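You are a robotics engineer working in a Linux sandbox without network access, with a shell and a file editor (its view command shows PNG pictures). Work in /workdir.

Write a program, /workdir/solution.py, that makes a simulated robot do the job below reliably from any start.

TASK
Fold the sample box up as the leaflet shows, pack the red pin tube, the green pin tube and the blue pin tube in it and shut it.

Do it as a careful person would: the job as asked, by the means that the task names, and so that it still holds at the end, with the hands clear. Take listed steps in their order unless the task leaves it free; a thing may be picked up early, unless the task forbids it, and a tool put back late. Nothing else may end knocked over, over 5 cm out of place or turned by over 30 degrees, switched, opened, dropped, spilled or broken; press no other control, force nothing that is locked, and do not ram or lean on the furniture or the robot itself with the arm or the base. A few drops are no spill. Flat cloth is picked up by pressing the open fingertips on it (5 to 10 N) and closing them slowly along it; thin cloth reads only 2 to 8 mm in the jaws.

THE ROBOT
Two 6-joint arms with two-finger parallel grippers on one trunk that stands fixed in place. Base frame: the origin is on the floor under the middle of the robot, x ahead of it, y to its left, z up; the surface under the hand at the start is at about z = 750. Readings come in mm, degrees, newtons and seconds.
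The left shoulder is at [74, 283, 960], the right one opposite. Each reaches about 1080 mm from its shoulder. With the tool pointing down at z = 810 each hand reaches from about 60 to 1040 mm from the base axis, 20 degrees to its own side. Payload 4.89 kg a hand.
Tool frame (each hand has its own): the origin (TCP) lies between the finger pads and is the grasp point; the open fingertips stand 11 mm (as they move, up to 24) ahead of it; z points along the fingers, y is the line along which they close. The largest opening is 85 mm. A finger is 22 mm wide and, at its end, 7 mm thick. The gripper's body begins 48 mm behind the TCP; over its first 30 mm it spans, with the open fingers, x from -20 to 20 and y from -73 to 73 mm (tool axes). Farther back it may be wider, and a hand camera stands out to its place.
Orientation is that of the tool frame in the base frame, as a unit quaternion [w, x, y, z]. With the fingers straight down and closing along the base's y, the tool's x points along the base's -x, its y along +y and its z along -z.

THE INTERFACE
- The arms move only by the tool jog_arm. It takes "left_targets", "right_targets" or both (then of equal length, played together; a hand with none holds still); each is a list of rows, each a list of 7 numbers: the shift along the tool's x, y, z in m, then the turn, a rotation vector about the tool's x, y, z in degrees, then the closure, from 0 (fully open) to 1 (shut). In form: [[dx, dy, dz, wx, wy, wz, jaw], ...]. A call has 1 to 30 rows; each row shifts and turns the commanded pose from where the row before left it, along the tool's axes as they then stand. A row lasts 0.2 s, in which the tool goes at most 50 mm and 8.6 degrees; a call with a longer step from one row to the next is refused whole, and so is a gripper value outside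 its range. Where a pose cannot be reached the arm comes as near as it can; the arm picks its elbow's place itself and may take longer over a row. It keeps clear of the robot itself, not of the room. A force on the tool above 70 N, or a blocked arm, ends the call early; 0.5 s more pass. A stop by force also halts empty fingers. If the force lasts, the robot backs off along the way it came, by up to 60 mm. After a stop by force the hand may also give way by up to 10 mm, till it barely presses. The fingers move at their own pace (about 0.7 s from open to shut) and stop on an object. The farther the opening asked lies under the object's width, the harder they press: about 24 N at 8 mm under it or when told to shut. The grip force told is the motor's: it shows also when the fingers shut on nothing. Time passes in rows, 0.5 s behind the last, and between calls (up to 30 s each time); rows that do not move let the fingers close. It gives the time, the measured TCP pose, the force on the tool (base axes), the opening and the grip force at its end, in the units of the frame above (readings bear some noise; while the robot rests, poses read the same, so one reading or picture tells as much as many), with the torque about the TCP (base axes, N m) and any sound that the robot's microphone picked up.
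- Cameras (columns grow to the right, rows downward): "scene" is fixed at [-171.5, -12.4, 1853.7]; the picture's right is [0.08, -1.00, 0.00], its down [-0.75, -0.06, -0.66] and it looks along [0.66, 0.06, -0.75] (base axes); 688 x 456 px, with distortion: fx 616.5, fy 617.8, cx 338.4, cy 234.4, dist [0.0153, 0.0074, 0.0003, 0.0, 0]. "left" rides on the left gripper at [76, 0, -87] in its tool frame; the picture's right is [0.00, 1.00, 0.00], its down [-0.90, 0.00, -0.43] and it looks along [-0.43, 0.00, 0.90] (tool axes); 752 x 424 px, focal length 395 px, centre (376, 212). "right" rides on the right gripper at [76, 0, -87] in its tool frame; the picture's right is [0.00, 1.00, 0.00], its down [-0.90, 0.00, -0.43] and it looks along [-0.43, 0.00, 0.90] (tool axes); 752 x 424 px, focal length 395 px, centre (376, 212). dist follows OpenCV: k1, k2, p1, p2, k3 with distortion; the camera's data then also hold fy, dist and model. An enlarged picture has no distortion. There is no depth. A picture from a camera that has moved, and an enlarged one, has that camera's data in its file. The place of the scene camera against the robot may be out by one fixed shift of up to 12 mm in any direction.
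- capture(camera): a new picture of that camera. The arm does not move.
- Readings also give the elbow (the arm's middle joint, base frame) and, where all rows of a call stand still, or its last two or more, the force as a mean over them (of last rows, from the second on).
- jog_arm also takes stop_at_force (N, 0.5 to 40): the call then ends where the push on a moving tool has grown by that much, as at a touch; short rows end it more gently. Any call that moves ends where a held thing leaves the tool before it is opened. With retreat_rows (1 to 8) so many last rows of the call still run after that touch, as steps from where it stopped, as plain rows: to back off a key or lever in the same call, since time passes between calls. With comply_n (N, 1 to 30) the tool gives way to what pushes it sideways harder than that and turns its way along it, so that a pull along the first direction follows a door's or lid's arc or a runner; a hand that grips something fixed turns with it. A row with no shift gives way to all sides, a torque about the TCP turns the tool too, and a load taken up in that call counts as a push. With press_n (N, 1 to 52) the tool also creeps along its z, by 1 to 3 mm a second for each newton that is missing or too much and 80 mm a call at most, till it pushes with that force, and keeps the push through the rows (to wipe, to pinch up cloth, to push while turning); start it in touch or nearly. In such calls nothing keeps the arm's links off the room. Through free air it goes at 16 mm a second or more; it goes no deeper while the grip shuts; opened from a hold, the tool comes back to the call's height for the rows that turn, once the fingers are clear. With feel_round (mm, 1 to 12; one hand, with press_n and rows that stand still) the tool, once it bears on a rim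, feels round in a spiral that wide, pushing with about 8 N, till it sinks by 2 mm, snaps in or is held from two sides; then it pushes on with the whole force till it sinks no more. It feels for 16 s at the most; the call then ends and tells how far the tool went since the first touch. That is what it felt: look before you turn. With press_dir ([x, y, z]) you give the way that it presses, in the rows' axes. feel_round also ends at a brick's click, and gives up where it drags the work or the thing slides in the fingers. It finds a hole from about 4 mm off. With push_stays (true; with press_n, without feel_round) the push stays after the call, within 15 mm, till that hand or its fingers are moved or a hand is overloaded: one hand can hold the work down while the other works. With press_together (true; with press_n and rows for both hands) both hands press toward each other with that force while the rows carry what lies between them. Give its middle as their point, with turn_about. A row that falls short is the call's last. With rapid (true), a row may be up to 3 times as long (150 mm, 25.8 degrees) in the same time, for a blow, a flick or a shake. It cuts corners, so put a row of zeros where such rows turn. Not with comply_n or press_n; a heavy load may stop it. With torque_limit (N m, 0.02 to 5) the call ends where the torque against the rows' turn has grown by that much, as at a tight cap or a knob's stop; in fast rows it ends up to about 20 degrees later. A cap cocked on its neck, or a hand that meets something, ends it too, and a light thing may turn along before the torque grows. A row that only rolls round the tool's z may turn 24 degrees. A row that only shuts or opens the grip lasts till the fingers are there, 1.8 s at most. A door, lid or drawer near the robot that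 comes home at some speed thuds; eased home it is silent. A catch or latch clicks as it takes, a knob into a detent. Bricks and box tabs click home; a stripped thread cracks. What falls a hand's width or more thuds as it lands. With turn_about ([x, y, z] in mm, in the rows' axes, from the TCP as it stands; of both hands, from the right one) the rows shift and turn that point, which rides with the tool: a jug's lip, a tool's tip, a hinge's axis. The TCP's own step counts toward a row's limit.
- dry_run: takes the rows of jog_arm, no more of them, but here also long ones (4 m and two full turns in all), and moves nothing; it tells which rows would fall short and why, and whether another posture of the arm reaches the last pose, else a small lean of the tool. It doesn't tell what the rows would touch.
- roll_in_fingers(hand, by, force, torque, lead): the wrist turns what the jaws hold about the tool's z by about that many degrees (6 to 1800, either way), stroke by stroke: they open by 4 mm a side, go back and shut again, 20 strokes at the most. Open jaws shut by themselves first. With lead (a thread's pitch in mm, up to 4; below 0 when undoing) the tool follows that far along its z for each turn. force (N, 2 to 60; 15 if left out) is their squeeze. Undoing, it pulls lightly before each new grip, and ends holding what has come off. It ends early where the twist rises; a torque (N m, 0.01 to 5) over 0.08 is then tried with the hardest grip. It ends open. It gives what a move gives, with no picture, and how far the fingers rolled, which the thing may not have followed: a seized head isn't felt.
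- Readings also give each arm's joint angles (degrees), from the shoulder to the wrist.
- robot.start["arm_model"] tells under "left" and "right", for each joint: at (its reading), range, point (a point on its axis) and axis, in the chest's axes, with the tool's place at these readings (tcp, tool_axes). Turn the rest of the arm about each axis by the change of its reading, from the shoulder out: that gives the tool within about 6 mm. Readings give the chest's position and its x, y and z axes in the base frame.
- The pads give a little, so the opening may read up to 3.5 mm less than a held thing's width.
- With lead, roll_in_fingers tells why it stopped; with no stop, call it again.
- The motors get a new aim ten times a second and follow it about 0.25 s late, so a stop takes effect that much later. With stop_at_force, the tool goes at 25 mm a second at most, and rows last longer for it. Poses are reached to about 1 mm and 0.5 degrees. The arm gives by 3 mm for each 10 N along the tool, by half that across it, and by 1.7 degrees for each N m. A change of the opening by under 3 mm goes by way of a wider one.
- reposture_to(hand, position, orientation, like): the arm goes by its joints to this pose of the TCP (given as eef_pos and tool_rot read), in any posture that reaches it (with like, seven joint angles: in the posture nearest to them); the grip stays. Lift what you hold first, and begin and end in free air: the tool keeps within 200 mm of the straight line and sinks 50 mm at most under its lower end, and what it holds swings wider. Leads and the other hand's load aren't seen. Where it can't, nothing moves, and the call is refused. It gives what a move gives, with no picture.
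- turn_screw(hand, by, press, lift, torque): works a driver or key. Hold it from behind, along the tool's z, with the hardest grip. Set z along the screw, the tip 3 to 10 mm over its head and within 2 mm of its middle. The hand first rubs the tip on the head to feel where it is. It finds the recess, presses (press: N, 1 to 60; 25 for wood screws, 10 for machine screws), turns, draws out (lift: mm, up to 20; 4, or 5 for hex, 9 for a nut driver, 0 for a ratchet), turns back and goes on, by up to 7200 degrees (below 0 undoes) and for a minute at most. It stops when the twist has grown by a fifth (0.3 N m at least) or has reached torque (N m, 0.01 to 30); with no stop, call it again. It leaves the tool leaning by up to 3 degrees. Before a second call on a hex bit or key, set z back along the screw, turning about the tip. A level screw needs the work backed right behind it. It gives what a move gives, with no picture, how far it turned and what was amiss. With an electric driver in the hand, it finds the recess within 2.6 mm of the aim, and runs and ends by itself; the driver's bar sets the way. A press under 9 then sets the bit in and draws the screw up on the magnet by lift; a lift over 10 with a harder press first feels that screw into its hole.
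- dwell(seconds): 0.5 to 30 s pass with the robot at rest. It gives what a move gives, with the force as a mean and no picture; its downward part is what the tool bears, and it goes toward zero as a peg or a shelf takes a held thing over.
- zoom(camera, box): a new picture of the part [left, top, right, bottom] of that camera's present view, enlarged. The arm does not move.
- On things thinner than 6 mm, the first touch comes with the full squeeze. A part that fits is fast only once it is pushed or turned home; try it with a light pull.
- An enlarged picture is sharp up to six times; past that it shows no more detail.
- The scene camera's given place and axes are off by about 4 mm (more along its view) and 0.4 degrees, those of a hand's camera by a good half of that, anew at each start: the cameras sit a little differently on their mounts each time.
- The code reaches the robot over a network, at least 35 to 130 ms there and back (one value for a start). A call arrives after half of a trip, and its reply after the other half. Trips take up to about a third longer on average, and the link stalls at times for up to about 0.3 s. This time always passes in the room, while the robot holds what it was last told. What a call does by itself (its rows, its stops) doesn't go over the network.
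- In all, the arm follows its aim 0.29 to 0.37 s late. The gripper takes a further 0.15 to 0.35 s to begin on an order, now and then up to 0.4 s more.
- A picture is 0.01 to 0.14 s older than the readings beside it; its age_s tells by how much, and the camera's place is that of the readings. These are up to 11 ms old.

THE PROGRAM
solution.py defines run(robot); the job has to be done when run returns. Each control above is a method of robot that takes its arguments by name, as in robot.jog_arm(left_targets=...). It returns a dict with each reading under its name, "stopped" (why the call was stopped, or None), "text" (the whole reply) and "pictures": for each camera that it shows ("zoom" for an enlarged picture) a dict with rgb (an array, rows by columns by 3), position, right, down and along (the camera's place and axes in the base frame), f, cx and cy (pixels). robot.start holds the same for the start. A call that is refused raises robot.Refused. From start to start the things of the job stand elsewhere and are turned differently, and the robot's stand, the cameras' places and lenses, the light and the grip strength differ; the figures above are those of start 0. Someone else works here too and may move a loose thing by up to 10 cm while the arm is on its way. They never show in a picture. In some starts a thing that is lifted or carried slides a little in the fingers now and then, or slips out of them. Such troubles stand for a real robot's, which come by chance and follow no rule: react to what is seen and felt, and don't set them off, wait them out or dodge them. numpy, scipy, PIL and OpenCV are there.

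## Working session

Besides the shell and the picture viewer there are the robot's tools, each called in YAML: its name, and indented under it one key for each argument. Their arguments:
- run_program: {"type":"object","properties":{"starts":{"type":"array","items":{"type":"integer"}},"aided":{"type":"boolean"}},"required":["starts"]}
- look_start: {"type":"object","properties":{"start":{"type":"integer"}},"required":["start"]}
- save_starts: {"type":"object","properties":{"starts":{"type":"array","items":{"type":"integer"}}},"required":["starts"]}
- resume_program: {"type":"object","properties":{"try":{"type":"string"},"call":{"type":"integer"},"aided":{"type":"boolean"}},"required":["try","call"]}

Start 0 reads:
time: 0.0
left_eef_pos: [684.9, 349.1, 1077.7]
left_tool_rot: [0.0, 0.0, 1.0, 0.0]
left_force: [0.1, 0.5, 0.2]
left_moment: [-0.03, -0.02, -0.01]
left_finger_gap: 85.1
left_finger_force: 0.1
left_joint angles: [-5.8, 17.1, 0.0, 79.7, 96.8, 90.0, -5.8]
left_elbow: [187.2, 425.7, 1366.4]
right_eef_pos: [556.2, -219.4, 1037.5]
right_tool_rot: [0.0, 0.0, 1.0, 0.0]
right_force: [0.2, -0.7, 0.2]
right_moment: [0.01, 0.02, 0.02]
right_finger_gap: 85.1
right_finger_force: 0.1
right_joint angles: [7.5, 5.4, 0.0, 99.9, 105.3, 90.0, 7.5]
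right_elbow: [98.4, -406.7, 1381.9]
chest position: [0.1, 0.1, 959.7]
chest axes: [[1.0, 0.0, 0.0], [0.0, 1.0, 0.0], [0.0, 0.0, 1.0]]
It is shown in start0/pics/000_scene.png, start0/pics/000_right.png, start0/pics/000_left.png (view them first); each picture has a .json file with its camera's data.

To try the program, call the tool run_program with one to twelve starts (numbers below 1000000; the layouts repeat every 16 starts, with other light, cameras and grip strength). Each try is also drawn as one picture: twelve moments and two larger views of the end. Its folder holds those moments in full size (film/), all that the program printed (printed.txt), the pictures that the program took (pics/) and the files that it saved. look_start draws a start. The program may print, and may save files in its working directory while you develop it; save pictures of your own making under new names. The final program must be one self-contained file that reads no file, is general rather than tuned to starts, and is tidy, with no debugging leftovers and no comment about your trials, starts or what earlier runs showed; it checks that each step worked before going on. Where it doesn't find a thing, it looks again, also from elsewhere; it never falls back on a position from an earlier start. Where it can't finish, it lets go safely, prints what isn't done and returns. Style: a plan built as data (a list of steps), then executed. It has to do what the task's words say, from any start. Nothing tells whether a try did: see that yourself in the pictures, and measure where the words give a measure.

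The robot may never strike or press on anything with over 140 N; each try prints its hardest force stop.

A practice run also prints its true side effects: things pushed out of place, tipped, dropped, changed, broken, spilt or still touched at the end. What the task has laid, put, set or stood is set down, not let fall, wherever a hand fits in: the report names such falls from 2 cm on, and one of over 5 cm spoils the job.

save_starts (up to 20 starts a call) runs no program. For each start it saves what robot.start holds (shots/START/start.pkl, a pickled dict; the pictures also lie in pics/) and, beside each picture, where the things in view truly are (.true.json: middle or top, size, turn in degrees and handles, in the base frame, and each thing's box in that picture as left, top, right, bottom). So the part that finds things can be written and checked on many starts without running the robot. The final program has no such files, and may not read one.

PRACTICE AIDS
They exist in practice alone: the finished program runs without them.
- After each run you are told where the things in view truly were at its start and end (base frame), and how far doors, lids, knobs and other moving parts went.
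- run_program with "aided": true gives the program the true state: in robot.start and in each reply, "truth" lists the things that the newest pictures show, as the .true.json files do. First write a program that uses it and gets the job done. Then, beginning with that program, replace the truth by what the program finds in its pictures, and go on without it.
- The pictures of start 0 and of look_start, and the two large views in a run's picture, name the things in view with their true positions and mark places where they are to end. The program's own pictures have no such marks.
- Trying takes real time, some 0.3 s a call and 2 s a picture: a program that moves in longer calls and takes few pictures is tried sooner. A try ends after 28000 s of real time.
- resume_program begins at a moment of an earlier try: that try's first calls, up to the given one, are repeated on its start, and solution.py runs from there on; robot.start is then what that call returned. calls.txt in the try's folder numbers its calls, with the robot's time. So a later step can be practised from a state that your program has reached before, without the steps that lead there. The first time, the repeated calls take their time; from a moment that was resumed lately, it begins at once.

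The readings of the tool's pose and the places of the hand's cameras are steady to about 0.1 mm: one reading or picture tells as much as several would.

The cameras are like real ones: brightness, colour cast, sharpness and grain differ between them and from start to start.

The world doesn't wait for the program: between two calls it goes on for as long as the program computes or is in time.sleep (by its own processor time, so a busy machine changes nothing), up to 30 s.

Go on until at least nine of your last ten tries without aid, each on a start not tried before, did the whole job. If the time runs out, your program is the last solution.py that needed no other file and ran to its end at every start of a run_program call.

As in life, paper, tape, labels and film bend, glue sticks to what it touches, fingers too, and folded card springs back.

```bash
cd /workdir; ls -laR . | head -50; cat start0/pics/*.json; nproc; free -g; python3 -c "import cv2, scipy, numpy; print(cv2.__version__, scipy.__version__, numpy.__version__)"; pip list 2>/dev/null
```

```text
.:
total 16
drwxr-xr-x  4 agent agent 4096 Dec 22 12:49 .
drwxr-xr-x 22 root  root  4096 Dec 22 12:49 ..
drwxr-xr-x  2 agent agent 4096 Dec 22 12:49 pics
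drwxr-xr-x  3 agent agent 4096 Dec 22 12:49 start0

./pics:
total 8
drwxr-xr-x 2 agent agent 4096 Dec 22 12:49 .
drwxr-xr-x 4 agent agent 4096 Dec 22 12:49 ..

./start0:
total 12
drwxr-xr-x 3 agent agent 4096 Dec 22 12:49 .
drwxr-xr-x 4 agent agent 4096 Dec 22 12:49 ..
drwxr-xr-x 2 agent agent 4096 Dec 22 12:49 pics

./start0/pics:
total 1176
drwxr-xr-x 2 agent agent   4096 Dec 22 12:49 .
drwxr-xr-x 3 agent agent   4096 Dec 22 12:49 ..
-rw-r--r-- 1 agent agent    193 Jan  1  1970 000_left.json
-rw-r--r-- 1 agent agent 405328 Jan  1  1970 000_left.png
-rw-r--r-- 1 agent agent    193 Jan  1  1970 000_right.json
-rw-r--r-- 1 agent agent 379935 Jan  1  1970 000_right.png
-rw-r--r-- 1 agent agent    271 Jan  1  1970 000_scene.json
-rw-r--r-- 1 agent agent 396482 Jan  1  1970 000_scene.png
{"position": [609.9, 349.0, 1164.5], "right": [-0.0009, 1.0, 0.0015], "down": [0.9025, 0.0002, 0.4306], "along": [0.4306, 0.0018, -0.9025], "f": 394.7, "cx": 376.0, "cy": 212.0, "age_s": 0.112}{"position": [480.8, -220.7, 1124.3], "right": [-0.0011, 1.0, 0.0012], "down": [0.9024, 0.0005, 0.4309], "along": [0.4309, 0.0015, -0.9024], "f": 394.7, "cx": 376.0, "cy": 212.0, "age_s": 0.12}{"position": [-171.5, -12.4, 1853.7], "right": [0.0838, -0.9965, 0.0], "down": [-0.7485, -0.0629, -0.6601], "along": [0.6578, 0.0553, -0.7512], "f": 616.5, "cx": 338.4, "cy": 234.4, "fy": 617.8, "dist": [0.0153, 0.0074, 0.0003, 0.0, 0], "model": "radial", "age_s": 0.126}2
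               total        used        free      shared  buff/cache   available
Mem:               3           0           3           0           0           3
Swap:              0           0           0
4.12.0 1.16.1 2.3.5
```

View /workdir/start0/pics/000_scene.png

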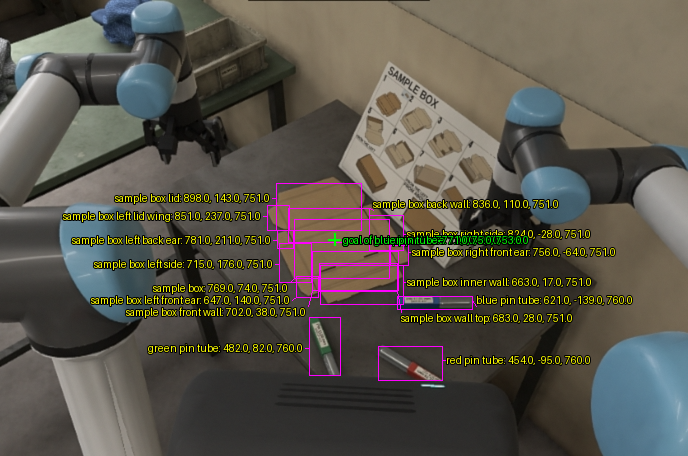

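View /workdir/start0/pics/000_right.png

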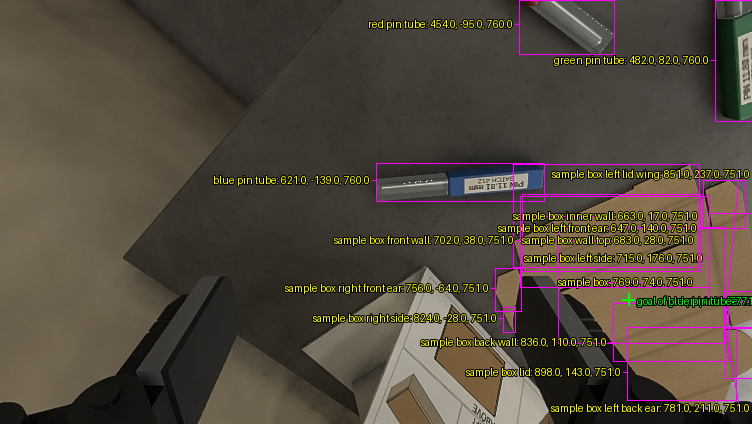

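View /workdir/start0/pics/000_left.png

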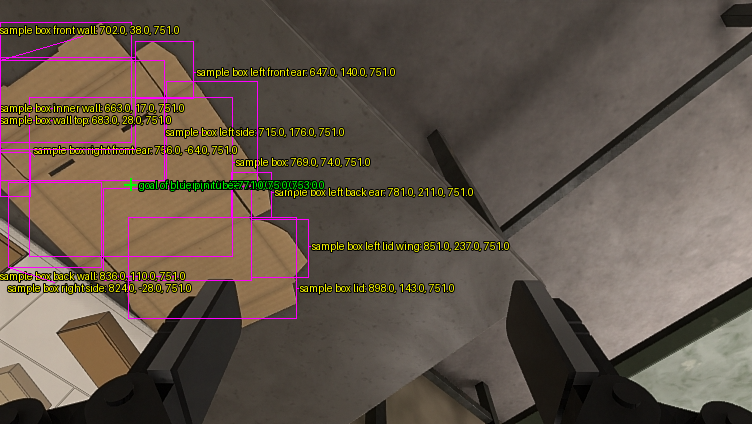

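save_starts:
  starts: [0,1,2,3,4,5,6,7,8,9,10,11,12,13,14,15]

```text
shots/0: start.pkl, pics/000_scene.true.json, pics/000_right.true.json, pics/000_left.true.json
shots/1: start.pkl, pics/000_scene.true.json, pics/000_right.true.json, pics/000_left.true.json
shots/2: start.pkl, pics/000_scene.true.json, pics/000_right.true.json, pics/000_left.true.json
shots/3: start.pkl, pics/000_scene.true.json, pics/000_right.true.json, pics/000_left.true.json
shots/4: start.pkl, pics/000_scene.true.json, pics/000_right.true.json, pics/000_left.true.json
shots/5: start.pkl, pics/000_scene.true.json, pics/000_right.true.json, pics/000_left.true.json
shots/6: start.pkl, pics/000_scene.true.json, pics/000_right.true.json, pics/000_left.true.json
shots/7: start.pkl, pics/000_scene.true.json, pics/000_right.true.json, pics/000_left.true.json
shots/8: start.pkl, pics/000_scene.true.json, pics/000_right.true.json, pics/000_left.true.json
shots/9: start.pkl, pics/000_scene.true.json, pics/000_right.true.json, pics/000_left.true.json
shots/10: start.pkl, pics/000_scene.true.json, pics/000_right.true.json, pics/000_left.true.json
shots/11: start.pkl, pics/000_scene.true.json, pics/000_right.true.json, pics/000_left.true.json
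shots/12: start.pkl, pics/000_scene.true.json, pics/000_right.true.json, pics/000_left.true.json
shots/13: start.pkl, pics/000_scene.true.json, pics/000_right.true.json, pics/000_left.true.json
shots/14: start.pkl, pics/000_scene.true.json, pics/000_right.true.json, pics/000_left.true.json
shots/15: start.pkl, pics/000_scene.true.json, pics/000_right.true.json, pics/000_left.true.json
```

```bash
cd /workdir; ls shots/0 shots/0/pics; cat shots/0/pics/000_scene.true.json; echo; python3 -c "
import pickle
d=pickle.load(open('shots/0/start.pkl','rb'))
for k,v in d.items():
    if k!='pictures': print(k,':',v)
    else:
        for c,p in v.items(): print(c,{a:(b if a!='rgb' else b.shape) for a,b in p.items()})
"
```

```text
shots/0:
pics
start.pkl

shots/0/pics:
000_left.json
000_left.png
000_left.true.json
000_right.json
000_right.png
000_right.true.json
000_scene.json
000_scene.png
000_scene.true.json
{"time_s": 0.0, "things": [{"name": "sample box", "centre": [769.0, 74.0, 751.0], "size": [193.0, 113.0, 3.0], "yaw": -62.0, "tilt": 0, "foot_top_z": [750.0, 753.0], "box": [294, 219, 389, 278]}, {"name": "red pin tube", "centre": [454.0, -95.0, 760.0], "size": [160.0, 20.0, 20.0], "yaw": 59.0, "tilt": 0, "foot_top_z": [750.0, 770.0], "box": [378, 346, 442, 380]}, {"name": "sample box inside", "top": [771.0, 75.0, 753.0], "size": [166.0, 76.0], "yaw": -62.0}, {"name": "green pin tube", "centre": [482.0, 82.0, 760.0], "size": [160.0, 20.0, 20.0], "yaw": -156.0, "tilt": 0, "foot_top_z": [750.0, 770.0], "box": [309, 317, 340, 375]}, {"name": "blue pin tube", "centre": [621.0, -139.0, 760.0], "size": [160.0, 20.0, 20.0], "yaw": -85.0, "tilt": 0, "foot_top_z": [750.0, 770.0], "box": [397, 296, 472, 309]}, {"name": "sample box left back ear", "centre": [781.0, 211.0, 751.0], "handles":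 [[799.0, 211.0, 751.0]], "moves": "turns", "axis": [0.47, -0.88, 0.0], "pivot": [761.0, 202.0, 751.0], "now": 0.0, "shut_open": [90.0, 0.0], "box": [277, 230, 293, 248]}, {"name": "sample box left side", "centre": [715.0, 176.0, 751.0], "moves": "turns", "axis": [0.88, 0.47, 0.0], "pivot": [724.0, 159.0, 751.0], "now": 0.0, "shut_open": [90.0, 0.0], "box": [279, 243, 311, 282]}, {"name": "sample box right front ear", "centre": [756.0, -64.0, 751.0], "handles": [[739.0, -69.0, 751.0]], "moves": "turns", "axis": [-0.47, 0.88, 0.0], "pivot": [777.0, -54.0, 751.0], "now": 0.0, "shut_open": [90.0, 0.0], "box": [390, 245, 408, 265]}, {"name": "sample box left lid wing", "centre": [851.0, 237.0, 751.0], "handles": [[854.0, 248.0, 751.0]], "moves": "turns", "axis": [0.88, 0.47, 0.0], "pivot": [855.0, 224.0, 751.0], "now": 0.0, "shut_open": [90.0, 0.0], "box": [267, 205, 289, 230]}, {"name": "sample box inner wall", "centre": [663.0, 17.0, 751.0], "handles": [[654.0, 12.0, 751.0]], "moves": "turns", "axis": [-0.47, 0.88, 0.0], "pivot": [680.0, 26.0, 751.0], "now": 0.0, "shut_open": [90.0, 0.0], "box": [320, 265, 403, 304]}, {"name": "sample box left front ear", "centre": [647.0, 140.0, 751.0], "handles": [[636.0, 124.0, 751.0]], "moves": "turns", "axis": [-0.47, 0.88, 0.0], "pivot": [668.0, 151.0, 751.0], "now": 0.0, "shut_open": [90.0, 0.0], "box": [296, 276, 318, 297]}, {"name": "sample box wall top", "centre": [683.0, 28.0, 751.0], "moves": "turns", "axis": [-0.47, 0.88, 0.0], "pivot": [686.0, 29.0, 751.0], "now": -0.0, "shut_open": [90.0, 0.0], "box": [319, 263, 397, 291]}, {"name": "sample box front wall", "centre": [702.0, 38.0, 751.0], "moves": "turns", "axis": [-0.47, 0.88, 0.0], "pivot": [719.0, 47.0, 751.0], "now": -0.0, "shut_open": [90.0, 0.0], "box": [312, 251, 398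, 290]}, {"name": "sample box back wall", "centre": [836.0, 110.0, 751.0], "moves": "turns", "axis": [0.47, -0.88, 0.0], "pivot": [819.0, 101.0, 751.0], "now": -0.0, "shut_open": [90.0, 0.0], "box": [288, 208, 369, 242]}, {"name": "sample box right side", "centre": [824.0, -28.0, 751.0], "moves": "turns", "axis": [-0.88, -0.47, 0.0], "pivot": [815.0, -11.0, 751.0], "now": 0.0, "shut_open": [90.0, 0.0], "box": [369, 215, 403, 250]}, {"name": "sample box lid", "centre": [898.0, 143.0, 751.0], "moves": "turns", "axis": [0.47, -0.88, 0.0], "pivot": [853.0, 118.0, 751.0], "now": -0.0, "shut_open": [90.0, 0.0], "box": [276, 183, 361, 230]}]}
stopped : None
text : time: 0.0
left_eef_pos: [684.9, 349.1, 1077.7]
left_tool_rot: [0.0, 0.0, 1.0, 0.0]
left_force: [0.1, 0.5, 0.2]
left_moment: [-0.03, -0.02, -0.01]
left_finger_gap: 85.1
left_finger_force: 0.1
left_joint angles: [-5.8, 17.1, 0.0, 79.7, 96.8, 90.0, -5.8]
left_elbow: [187.2, 425.7, 1366.4]
right_eef_pos: [556.2, -219.4, 1037.5]
right_tool_rot: [0.0, 0.0, 1.0, 0.0]
right_force: [0.2, -0.7, 0.2]
right_moment: [0.01, 0.02, 0.02]
right_finger_gap: 85.1
right_finger_force: 0.1
right_joint angles: [7.5, 5.4, 0.0, 99.9, 105.3, 90.0, 7.5]
right_elbow: [98.4, -406.7, 1381.9]
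chest position: [0.1, 0.1, 959.7]
chest axes: [[1.0, 0.0, 0.0], [0.0, 1.0, 0.0], [0.0, 0.0, 1.0]]
time : 0.0
left_eef_pos : [684.9, 349.1, 1077.7]
left_tool_rot : [0.0, 0.0, 1.0, 0.0]
left_force : [0.1, 0.5, 0.2]
left_moment : [-0.03, -0.02, -0.01]
left_finger_gap : 85.1
left_finger_force : 0.1
left_joint angles : [-5.8, 17.1, 0.0, 79.7, 96.8, 90.0, -5.8]
left_elbow : [187.2, 425.7, 1366.4]
right_eef_pos : [556.2, -219.4, 1037.5]
right_tool_rot : [0.0, 0.0, 1.0, 0.0]
right_force : [0.2, -0.7, 0.2]
right_moment : [0.01, 0.02, 0.02]
right_finger_gap : 85.1
right_finger_force : 0.1
right_joint angles : [7.5, 5.4, 0.0, 99.9, 105.3, 90.0, 7.5]
right_elbow : [98.4, -406.7, 1381.9]
chest position : [0.1, 0.1, 959.7]
chest axes : [[1.0, 0.0, 0.0], [0.0, 1.0, 0.0], [0.0, 0.0, 1.0]]
scene {'position': array([-171.5,  -12.4, 1853.7]), 'right': array([ 0.0838, -0.9965,  0.    ]), 'down': array([-0.7485, -0.0629, -0.6601]), 'along': array([ 0.6578,  0.0553, -0.7512]), 'f': 616.5, 'cx': 338.4, 'cy': 234.4, 'fy': 617.8, 'dist': array([0.0153, 0.0074, 0.0003, 0.    , 0.    ]), 'model': 'radial', 'age_s': 0.126, 'rgb': (456, 688, 3)}
right {'position': array([ 480.8, -220.7, 1124.3]), 'right': array([-0.0011,  1.    ,  0.0012]), 'down': array([9.024e-01, 5.000e-04, 4.309e-01]), 'along': array([ 0.4309,  0.0015, -0.9024]), 'f': 394.7, 'cx': 376.0, 'cy': 212.0, 'age_s': 0.12, 'rgb': (424, 752, 3)}
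left {'position': array([ 609.9,  349. , 1164.5]), 'right': array([-9.0e-04,  1.0e+00,  1.5e-03]), 'down': array([9.025e-01, 2.000e-04, 4.306e-01]), 'along': array([ 0.4306,  0.0018, -0.9025]), 'f': 394.7, 'cx': 376.0, 'cy': 212.0, 'age_s': 0.112, 'rgb': (424, 752, 3)}
arm_model : {'left': {'at': [-5.81, 17.12, 0.0, 79.67, 96.8, 90.01, -5.82], 'range': [[-170.0, 170.0], [-95.0, 112.0], [0.0, 0.0], [2.0, 164.0], [-66.0, 273.0], [-170.0, 170.0], [-175.0, 175.0]], 'point': [[60.0, 420.0, 0.0], [74.0, 282.7, 0.0], [74.0, 282.7, 0.0], [185.2, 425.7, 406.2], [572.5, 465.1, 359.8], [585.3, 338.8, 359.8], [684.8, 348.9, 259.8]], 'axis': [[0.0, 0.0, -1.0], [-0.1013, 0.9949, 0.0], [0.0, 0.0, 0.0], [-0.1013, 0.9949, 0.0], [0.1013, -0.9949, 0.0], [0.9949, 0.1013, 0.0002], [-0.0001, -0.0003, 1.0]], 'slides': [False, False, False, False, False, False, False], 'tcp': [684.8, 349.0, 117.8], 'tool_axes': [[-1.0, 0.0002, -0.0001], [0.0002, 1.0, 0.0003], [0.0001, 0.0003, -1.0]]}, 'right': {'at': [7.5, 5.42, 0.0, 99.9, 105.34, 90.0, 7.5], 'range': [[-170.0, 170.0], [-95.0, 112.0], [0.0, 0.0], [2.0, 164.0], [-66.0, 273.0], [-170.0, 170.0], [-175.0, 175.0]], 'point': [[60.0, -420.0, 0.0], [42.0, -283.2, 0.0], [42.0, -283.2, 0.0], [98.9, -407.8, 423.1], [473.7, -358.5, 319.5], [457.2, -232.6, 319.5], [556.3, -219.5, 219.5]], 'axis': [[0.0, 0.0, 1.0], [-0.1305, 0.9915, 0.0], [0.0, 0.0, 0.0], [-0.1305, 0.9915, 0.0], [0.1305, -0.9915, 0.0], [-0.9915, -0.1305, -0.0002], [0.0002, 0.0, -1.0]], 'slides': [False, False, False, False, False, False, False], 'tcp': [556.4, -219.5, 77.5], 'tool_axes': [[-1.0, 0.0, -0.0002], [0.0, 1.0, 0.0], [0.0002, 0.0, -1.0]]}}
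```

```bash
cd /workdir; mkdir -p dev; python3 -c "
import pickle, numpy as np, cv2
for g in range(4):
    ims=[]
    for s in range(4*g,4*g+4):
        d=pickle.load(open(f'shots/{s}/start.pkl','rb'))
        im=np.array(d['pictures']['scene']['rgb'])[:,:,::-1].copy()
        cv2.putText(im,str(s),(10,30),0,1,(0,255,255),2)
        ims.append(im)
    cv2.imwrite(f'dev/sc{g}.png',np.vstack([np.hstack(ims[:2]),np.hstack(ims[2:])]))
"
```

```text
(no output)
```

View /workdir/dev/sc0.png

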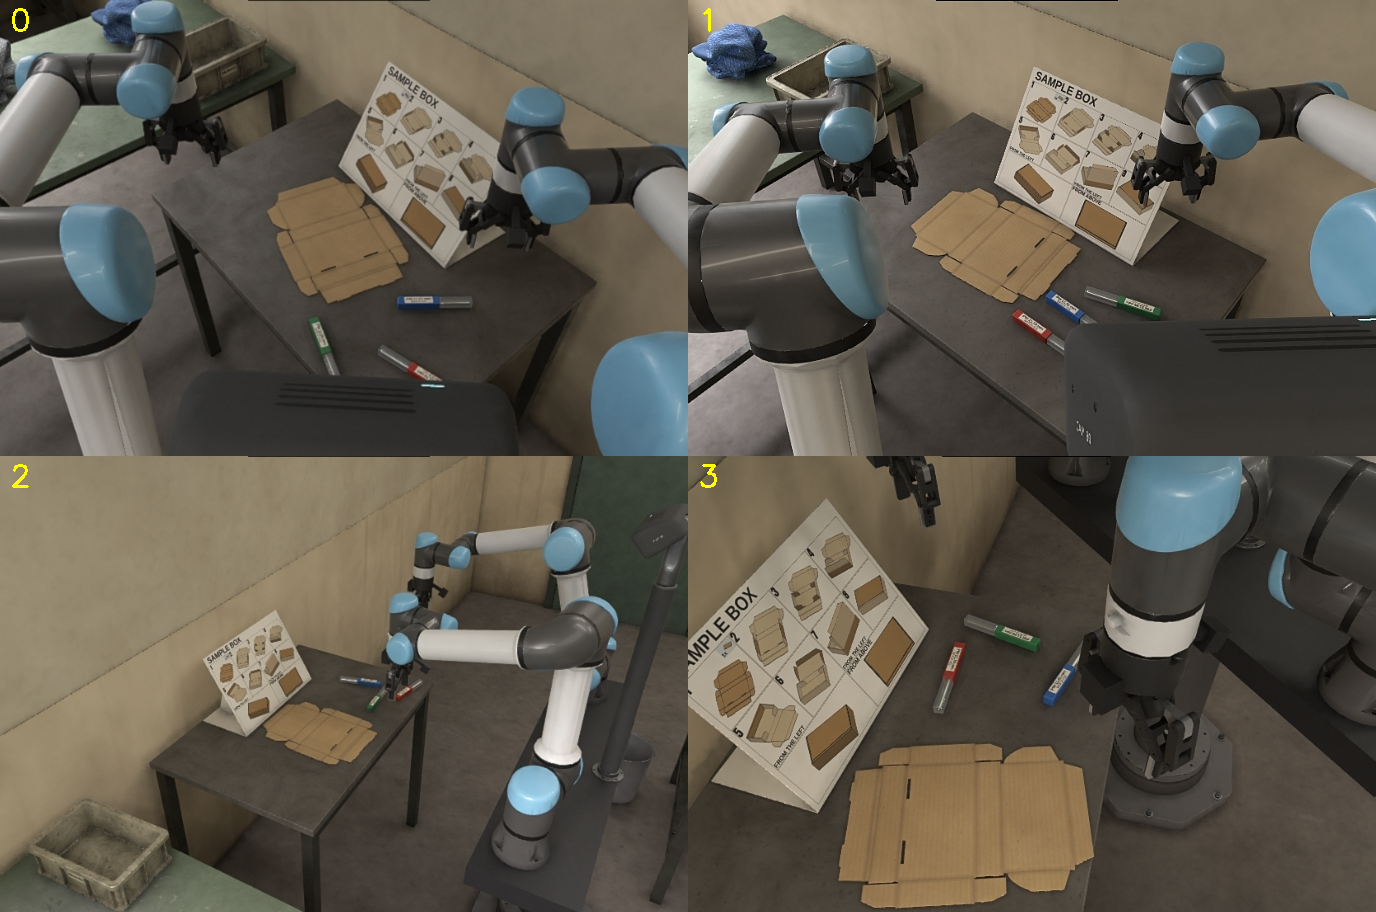

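View /workdir/dev/sc1.png

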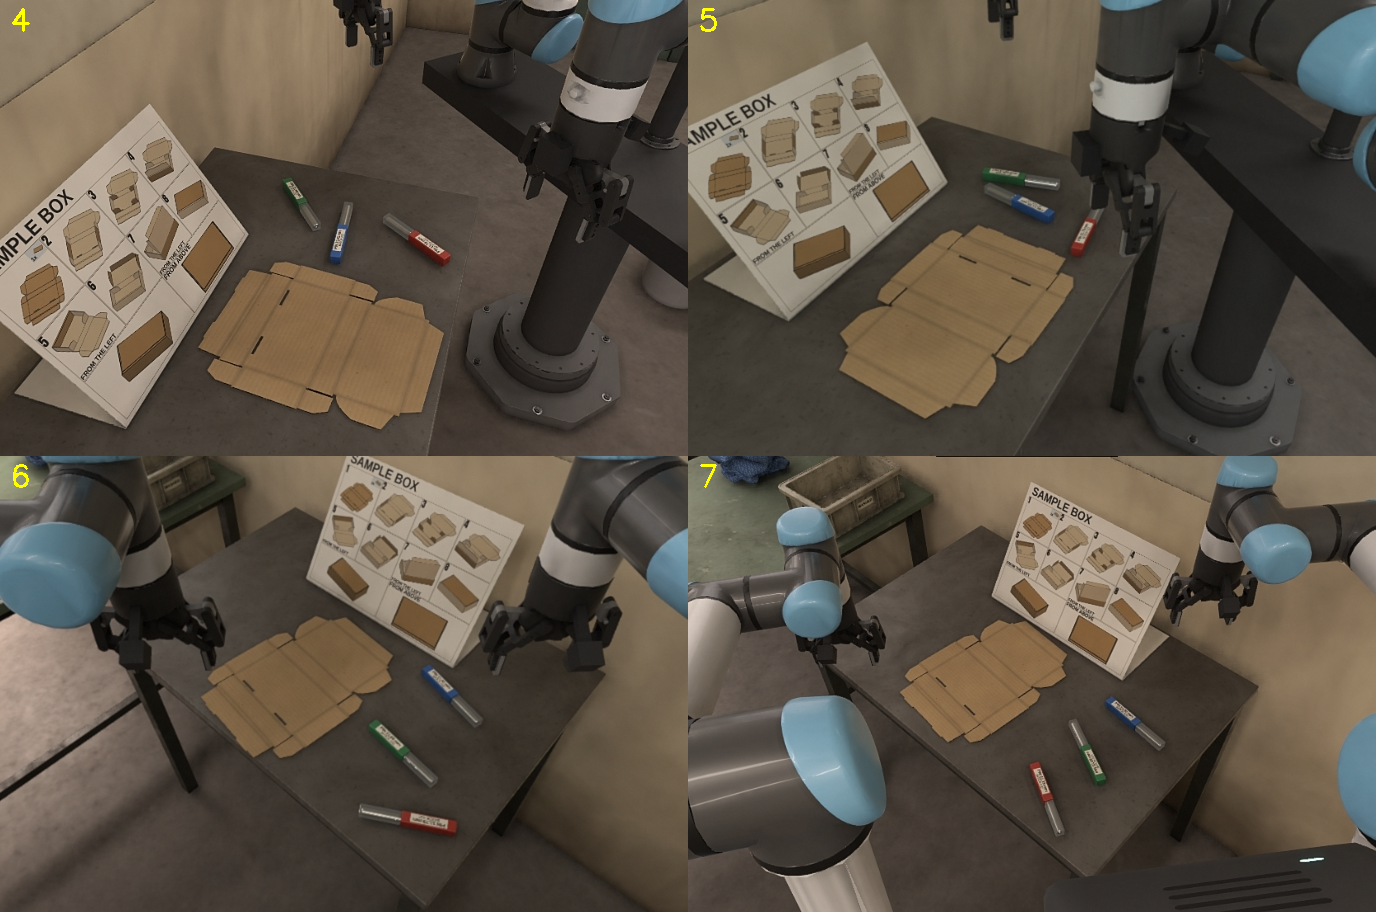

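View /workdir/dev/sc2.png

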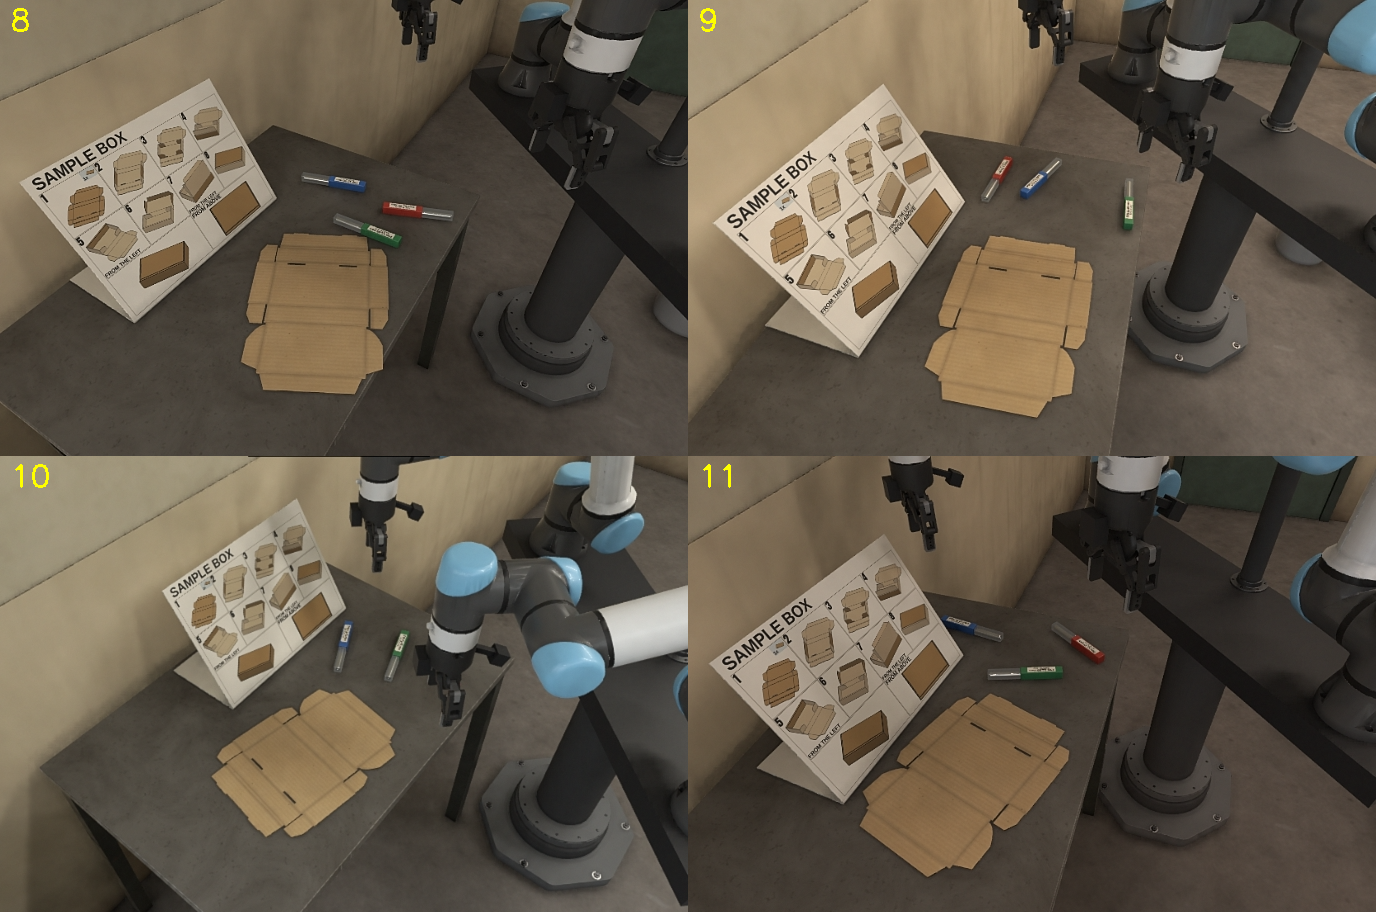

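View /workdir/dev/sc3.png

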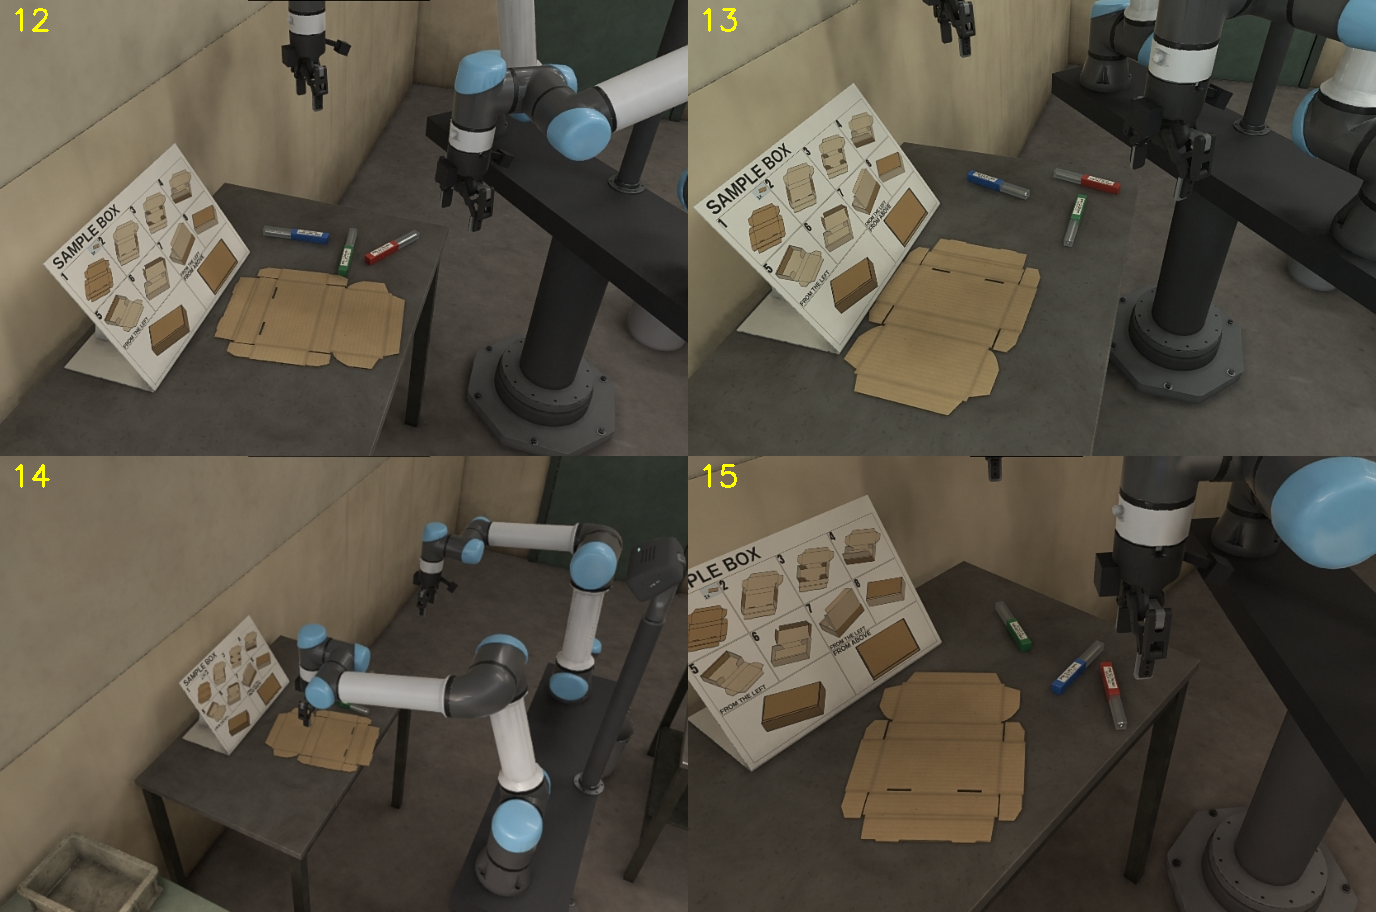

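```bash
cd /workdir; cat > dev/tr.py <<'E'
import json, numpy as np, pickle
def things(s):
    T={}
    for c in ('scene','left','right'):
        for t in json.load(open(f'/workdir/shots/{s}/pics/000_{c}.true.json'))['things']:
            T[t['name']]=t
    return T
if __name__=='__main__':
  for s in range(16):
    T=things(s)
    b=T['sample box']
    d=pickle.load(open(f'/workdir/shots/{s}/start.pkl','rb'))
    print(s,b['centre'],b['size'],b['yaw'],T['sample box inside']['size'],d['chest position'],d['left_eef_pos'],d['right_eef_pos'])
    for n,t in T.items():
        if 'sample box' not in n: print('    ',n,t.get('centre'),t.get('size'),t.get('yaw'))
  for s in range(16):
    T=things(s); b=T['sample box']
    a=np.radians(b['yaw']); R=np.array([[np.cos(a),np.sin(a),0],[-np.sin(a),np.cos(a),0],[0,0,1]])
    print(s,b['size'])
    if s<4:
      for n in sorted(T):
        t=T[n]
        if 'pivot' in t: print('   ',n, np.round(R@(np.array(t['centre'])-b['centre'])), np.round(R@(np.array(t['pivot'])-b['centre'])), np.round(R@t['axis'],1), [np.round(R@(np.array(h)-b['centre'])) for h in t.get('handles',[])],t['now'],t['shut_open'])
E
python3 dev/tr.py
```

```text
0 [769.0, 74.0, 751.0] [193.0, 113.0, 3.0] -62.0 [166.0, 76.0] [0.1, 0.1, 959.7] [684.9, 349.1, 1077.7] [556.2, -219.4, 1037.5]
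     red pin tube [454.0, -95.0, 760.0] [160.0, 20.0, 20.0] 59.0
     green pin tube [482.0, 82.0, 760.0] [160.0, 20.0, 20.0] -156.0
     blue pin tube [621.0, -139.0, 760.0] [160.0, 20.0, 20.0] -85.0
1 [801.0, 71.0, 751.0] [193.0, 113.0, 3.0] -40.0 [166.0, 76.0] [-0.1, 0.0, 960.0] [717.5, 308.6, 994.8] [665.3, -224.2, 999.6]
     red pin tube [547.0, 14.0, 760.0] [160.0, 20.0, 20.0] -136.0
     green pin tube [614.0, -153.0, 760.0] [160.0, 20.0, 20.0] 61.0
     blue pin tube [589.0, -57.0, 760.0] [160.0, 20.0, 20.0] -137.0
     leaflet [937.0, -124.0, 883.0] [420.0, 193.0, 265.0] -137.0
2 [774.0, 191.0, 751.0] [193.0, 113.0, 3.0] -92.0 [166.0, 76.0] [-0.0, -0.1, 959.8] [518.5, 212.5, 1028.6] [678.6, -332.9, 1008.1]
     red pin tube [644.0, -185.0, 760.0] [160.0, 20.0, 20.0] -102.0
     green pin tube [721.0, -77.0, 760.0] [160.0, 20.0, 20.0] -87.0
     blue pin tube [833.0, -149.0, 760.0] [160.0, 20.0, 20.0] 14.0
3 [769.0, 234.0, 751.0] [193.0, 113.0, 3.0] 62.0 [166.0, 76.0] [0.0, 0.0, 960.0] [611.2, 427.7, 1079.0] [609.8, -93.8, 1059.2]
     red pin tube [628.0, -8.0, 760.0] [160.0, 20.0, 20.0] 48.0
     green pin tube [490.0, -59.0, 760.0] [160.0, 20.0, 20.0] -59.0
     blue pin tube [438.0, 95.0, 760.0] [160.0, 20.0, 20.0] -150.0
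     leaflet [827.0, -80.0, 883.0] [420.0, 193.0, 265.0] -139.0
4 [830.0, 74.0, 751.0] [193.0, 113.0, 3.0] 42.0 [166.0, 76.0] [0.1, -0.3, 959.9] [541.6, 260.7, 1039.9] [550.5, -221.2, 1054.5]
     red pin tube [544.0, -13.0, 760.0] [160.0, 20.0, 20.0] -76.0
     green pin tube [695.0, -208.0, 760.0] [160.0, 20.0, 20.0] 88.0
     blue pin tube [659.0, -96.0, 760.0] [160.0, 20.0, 20.0] -127.0
5 [696.0, 151.0, 751.0] [193.0, 113.0, 3.0] -46.0 [166.0, 76.0] [0.2, 0.1, 960.0] [553.7, 316.2, 983.2] [574.2, -151.6, 1064.7]
     red pin tube [465.0, 55.0, 760.0] [160.0, 20.0, 20.0] -128.0
     green pin tube [546.0, -125.0, 760.0] [160.0, 20.0, 20.0] 149.0
     blue pin tube [572.0, -50.0, 760.0] [160.0, 20.0, 20.0] -54.0
6 [774.0, 155.0, 751.0] [193.0, 113.0, 3.0] -142.0 [166.0, 76.0] [0.1, -0.0, 959.9] [564.7, 269.3, 1076.2] [530.6, -181.2, 1086.6]
     red pin tube [482.0, -51.0, 760.0] [160.0, 20.0, 20.0] 75.0
     green pin tube [610.0, -60.0, 760.0] [160.0, 20.0, 20.0] -143.0
     blue pin tube [736.0, -171.0, 760.0] [160.0, 20.0, 20.0] -150.0
7 [779.0, 189.0, 751.0] [193.0, 113.0, 3.0] -141.0 [166.0, 76.0] [0.1, 0.1, 960.0] [633.3, 395.0, 1011.5] [635.9, -234.0, 1084.4]
     red pin tube [476.0, 39.0, 760.0] [160.0, 20.0, 20.0] -165.0
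     green pin tube [583.0, -50.0, 760.0] [160.0, 20.0, 20.0] 16.0
     blue pin tube [650.0, -162.0, 760.0] [160.0, 20.0, 20.0] -142.0
8 [818.0, 150.0, 751.0] [193.0, 113.0, 3.0] -17.0 [166.0, 76.0] [-0.1, 0.1, 959.9] [489.3, 273.2, 1074.6] [523.3, -200.9, 1050.7]
     red pin tube [557.0, 3.0, 760.0] [160.0, 20.0, 20.0] 155.0
     green pin tube [687.0, 31.0, 760.0] [160.0, 20.0, 20.0] -43.0
     blue pin tube [717.0, -152.0, 760.0] [160.0, 20.0, 20.0] -29.0
9 [759.0, 125.0, 751.0] [193.0, 113.0, 3.0] -41.0 [166.0, 76.0] [0.1, 0.0, 959.9] [529.5, 184.3, 1015.7] [534.7, -168.5, 1059.0]
     red pin tube [641.0, -198.0, 760.0] [160.0, 20.0, 20.0] 42.0
     green pin tube [420.0, 26.0, 760.0] [160.0, 20.0, 20.0] -129.0
     blue pin tube [544.0, -150.0, 760.0] [160.0, 20.0, 20.0] -153.0
10 [832.0, 193.0, 751.0] [193.0, 113.0, 3.0] 125.0 [166.0, 76.0] [0.0, 0.1, 959.8] [572.1, 264.8, 1019.0] [619.4, -164.2, 1004.6]
     green pin tube [563.0, -91.0, 760.0] [160.0, 20.0, 20.0] 65.0
     blue pin tube [686.0, -136.0, 760.0] [160.0, 20.0, 20.0] 73.0
     leaflet [877.0, -191.0, 883.0] [420.0, 193.0, 265.0] -134.0
11 [709.0, 164.0, 751.0] [193.0, 113.0, 3.0] -62.0 [166.0, 76.0] [-0.2, -0.1, 959.8] [513.0, 225.7, 1089.9] [659.0, -218.4, 1001.9]
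     red pin tube [387.0, -36.0, 760.0] [160.0, 20.0, 20.0] -78.0
     green pin tube [541.0, 5.0, 760.0] [160.0, 20.0, 20.0] -25.0
     blue pin tube [582.0, -193.0, 760.0] [160.0, 20.0, 20.0] 128.0
     leaflet [857.0, -58.0, 883.0] [420.0, 193.0, 265.0] -141.0
12 [848.0, 16.0, 751.0] [193.0, 113.0, 3.0] 55.0 [166.0, 76.0] [0.0, 0.0, 960.0] [544.9, 132.1, 983.4] [669.9, -282.3, 1072.2]
     red pin tube [555.0, -78.0, 760.0] [160.0, 20.0, 20.0] -167.0
     green pin tube [656.0, -109.0, 760.0] [160.0, 20.0, 20.0] -126.0
     blue pin tube [741.0, -221.0, 760.0] [160.0, 20.0, 20.0] -38.0
13 [786.0, 118.0, 751.0] [193.0, 113.0, 3.0] -46.0 [166.0, 76.0] [-0.2, -0.0, 960.0] [533.5, 303.6, 1026.9] [601.4, -237.3, 1060.7]
     red pin tube [379.0, -60.0, 760.0] [160.0, 20.0, 20.0] -57.0
     green pin tube [484.0, 50.0, 760.0] [160.0, 20.0, 20.0] 45.0
     blue pin tube [565.0, -147.0, 760.0] [160.0, 20.0, 20.0] 120.0
     leaflet [922.0, -73.0, 883.0] [420.0, 193.0, 265.0] -135.0
14 [718.0, 144.0, 751.0] [193.0, 113.0, 3.0] -77.0 [166.0, 76.0] [0.1, -0.0, 959.9] [688.6, 323.3, 1031.0] [581.0, -287.6, 1081.0]
     red pin tube [709.0, -174.0, 760.0] [160.0, 20.0, 20.0] -52.0
     green pin tube [752.0, -27.0, 760.0] [160.0, 20.0, 20.0] 179.0
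     blue pin tube [904.0, -99.0, 760.0] [160.0, 20.0, 20.0] -122.0
15 [775.0, 149.0, 751.0] [193.0, 113.0, 3.0] 172.0 [166.0, 76.0] [-0.0, -0.1, 960.0] [513.4, 225.0, 1020.6] [650.4, -223.3, 1080.8]
     red pin tube [469.0, 25.0, 760.0] [160.0, 20.0, 20.0] 87.0
     green pin tube [625.0, -206.0, 760.0] [160.0, 20.0, 20.0] -75.0
     blue pin tube [514.0, -59.0, 760.0] [160.0, 20.0, 20.0] -131.0
     leaflet [984.0, -89.0, 883.0] [420.0, 193.0, 265.0] -135.0
0 [193.0, 113.0, 3.0]
    sample box back wall [-0. 76.  0.] [-0. 57.  0.] [1. 0. 0.] [] -0.0 [90.0, 0.0]
    sample box front wall [  0. -76.   0.] [  0. -57.   0.] [-1. -0.  0.] [] -0.0 [90.0, 0.0]
    sample box inner wall [   1. -120.    0.] [   1. -101.    0.] [-1. -0.  0.] [array([   1., -131.,    0.])] 0.0 [90.0, 0.0]
    sample box left back ear [-115.   75.    0.] [-117.   53.    0.] [1. 0. 0.] [array([-107.,   91.,    0.])] 0.0 [90.0, 0.0]
    sample box left front ear [-116.  -77.    0.] [-115.  -53.    0.] [-1. -0.  0.] [array([-107.,  -94.,    0.])] 0.0 [90.0, 0.0]
    sample box left lid wing [-105.  149.    0.] [-92. 146.   0.] [-0.  1.  0.] [array([-114.,  157.,    0.])] 0.0 [90.0, 0.0]
    sample box left side [-115.    0.    0.] [-96.   0.   0.] [-0.  1.  0.] [] 0.0 [90.0, 0.0]
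    sample box lid [ -0. 146.   0.] [ 1. 95.  0.] [1. 0. 0.] [] -0.0 [90.0, 0.0]
    sample box right front ear [116. -76.   0.] [117. -53.   0.] [-1. -0.  0.] [array([112., -94.,   0.])] 0.0 [90.0, 0.0]
    sample box right side [116.   1.   0.] [97.  1.  0.] [ 0. -1.  0.] [] 0.0 [90.0, 0.0]
    sample box wall top [  0. -98.   0.] [  1. -94.   0.] [-1. -0.  0.] [] -0.0 [90.0, 0.0]
1 [193.0, 113.0, 3.0]
    sample box back wall [ 1. 75.  0.] [-0. 56.  0.] [ 1. -0.  0.] [] -0.0 [90.0, 0.0]
    sample box inner wall [  -1. -121.    0.] [  -1. -101.    0.] [-1.  0.  0.] [array([  -1., -131.,    0.])] 0.0 [90.0, 0.0]
    sample box left back ear [-115.   75.    0.] [-116.   54.    0.] [ 1. -0.  0.] [array([-106.,   91.,    0.])] 0.0 [90.0, 0.0]
    sample box left front ear [-116.  -76.    0.] [-117.  -52.    0.] [-1.  0.  0.] [array([-108.,  -93.,    0.])] 0.0 [90.0, 0.0]
    sample box left lid wing [-104.  149.    0.] [-92. 146.   0.] [0. 1. 0.] [array([-113.,  157.,    0.])] 0.0 [90.0, 0.0]
    sample box left side [-116.    0.    0.] [-97.  -0.   0.] [0. 1. 0.] [] 0.0 [90.0, 0.0]
    sample box lid [  1. 145.   0.] [ 0. 94.  0.] [ 1. -0.  0.] [] -0.0 [90.0, 0.0]
    sample box lid flap [  1. 211.   0.] [  2. 197.   0.] [ 1. -0.  0.] [array([  1., 219.,   0.])] 0.0 [90.0, 0.0]
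    sample box right front ear [115. -78.   0.] [116. -54.   0.] [-1.  0.  0.] [array([110., -96.,   0.])] 0.0 [90.0, 0.0]
    sample box wall top [ -1. -99.   0.] [ -1. -95.   0.] [-1.  0.  0.] [] -0.0 [90.0, 0.0]
2 [193.0, 113.0, 3.0]
    sample box back wall [-1. 76.  0.] [ 0. 56.  0.] [1. 0. 0.] [] -0.0 [90.0, 0.0]
    sample box front wall [ -0. -76.   0.] [ -0. -57.   0.] [-1. -0.  0.] [] -0.0 [90.0, 0.0]
    sample box inner wall [   0. -120.    0.] [  -0. -101.    0.] [-1. -0.  0.] [array([  -0., -131.,    0.])] 0.0 [90.0, 0.0]
    sample box left back ear [-116.   75.    0.] [-117.   53.    0.] [1. 0. 0.] [array([-107.,   90.,    0.])] 0.0 [90.0, 0.0]
    sample box left front ear [-115.  -77.    0.] [-116.  -53.    0.] [-1. -0.  0.] [array([-108.,  -95.,    0.])] 0.0 [90.0, 0.0]
    sample box left side [-116.   -0.    0.] [-97.  -0.   0.] [-0.  1.  0.] [] 0.0 [90.0, 0.0]
    sample box right front ear [116. -77.   0.] [116. -53.   0.] [-1. -0.  0.] [array([111., -94.,   0.])] 0.0 [90.0, 0.0]
    sample box right side [115.   0.   0.] [96.  0.  0.] [ 0. -1.  0.] [] 0.0 [90.0, 0.0]
    sample box wall top [  0. -98.   0.] [  0. -95.   0.] [-1. -0.  0.] [] -0.0 [90.0, 0.0]
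3 [193.0, 113.0, 3.0]
    sample box back wall [ 0. 76.  0.] [ 0. 57.  0.] [ 1. -0.  0.] [] -0.0 [90.0, 0.0]
    sample box left back ear [-115.   76.    0.] [-116.   54.    0.] [ 1. -0.  0.] [array([-107.,   92.,    0.])] 0.0 [90.0, 0.0]
    sample box left front ear [-116.  -75.    0.] [-117.  -52.    0.] [-1.  0.  0.] [array([-109.,  -93.,    0.])] 0.0 [90.0, 0.0]
    sample box left lid wing [-104.  149.    0.] [-91. 148.   0.] [0. 1. 0.] [array([-113.,  157.,    0.])] 0.0 [90.0, 0.0]
    sample box left side [-116.    1.    0.] [-97.   1.   0.] [0. 1. 0.] [] 0.0 [90.0, 0.0]
    sample box lid [  1. 147.   0.] [ 1. 94.  0.] [ 1. -0.  0.] [] -0.0 [90.0, 0.0]
    sample box lid flap [  1. 213.   0.] [  1. 198.   0.] [ 1. -0.  0.] [array([  2., 220.,   0.])] -0.0 [90.0, 0.0]
    sample box right back ear [116.  74.   0.] [116.  53.   0.] [ 1. -0.  0.] [array([112.,  90.,   0.])] 0.0 [90.0, 0.0]
    sample box right lid wing [107. 148.   0.] [ 93. 145.   0.] [-0. -1.  0.] [array([115., 156.,   0.])] 0.0 [90.0, 0.0]
    sample box right side [115.  -1.   0.] [97. -1.  0.] [-0. -1.  0.] [] 0.0 [90.0, 0.0]
4 [193.0, 113.0, 3.0]
5 [193.0, 113.0, 3.0]
6 [193.0, 113.0, 3.0]
7 [193.0, 113.0, 3.0]
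8 [193.0, 113.0, 3.0]
9 [193.0, 113.0, 3.0]
10 [193.0, 113.0, 3.0]
11 [193.0, 113.0, 3.0]
12 [193.0, 113.0, 3.0]
13 [193.0, 113.0, 3.0]
14 [193.0, 113.0, 3.0]
15 [193.0, 113.0, 3.0]
```

```bash
cd /workdir; cat > solution.py <<'E'
import numpy as np, cv2, pickle
from scipy.spatial.transform import Rotation as Rot
def run(robot):
    print(robot.start.keys())
    for b in ([25,80,280,360],[30,160,160,260],[120,100,250,200],[70,220,200,320],[140,140,270,260],[140,180,280,330],[230,225,415,425]):
        r=robot.zoom(camera='scene',box=b)
        print(r['text'])
    # left hand over the blank, camera looking straight down
    a=np.radians(-41+90)
    c=np.array([759,125,751])+40*np.array([np.cos(a),np.sin(a),0])
    R0=np.array([[-1,0,0],[0,1,0],[0,0,-1.]])
    R=Rot.from_euler('z',-41,degrees=True).as_matrix()@R0@Rot.from_euler('y',25.5,degrees=True).as_matrix()
    p=c+[0,0,300]-R@np.array([76,0,-87])
    q=Rot.from_matrix(R).as_quat(scalar_first=True)
    r=robot.reposture_to(hand='left',position=p.tolist(),orientation=q.tolist())
    print(r['text'])
    r=robot.capture(camera='left')
    print(r.keys(), r['text'])
    pickle.dump(r,open('top.pkl','wb'))
    out=[]
    for b in ([100,20,390,220],[100,200,390,400],[360,20,650,220],[360,200,650,400]):
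        out.append(robot.zoom(camera='left',box=b))
    pickle.dump(out,open('topz.pkl','wb'))
    r=robot.jog_arm(left_targets=[[0,0,0,0,0,0,1]]*3)
    print(r.keys(), r['text'], r['pictures'].keys())
    r=robot.capture(camera='scene')
E
```

```text
(no output)
```

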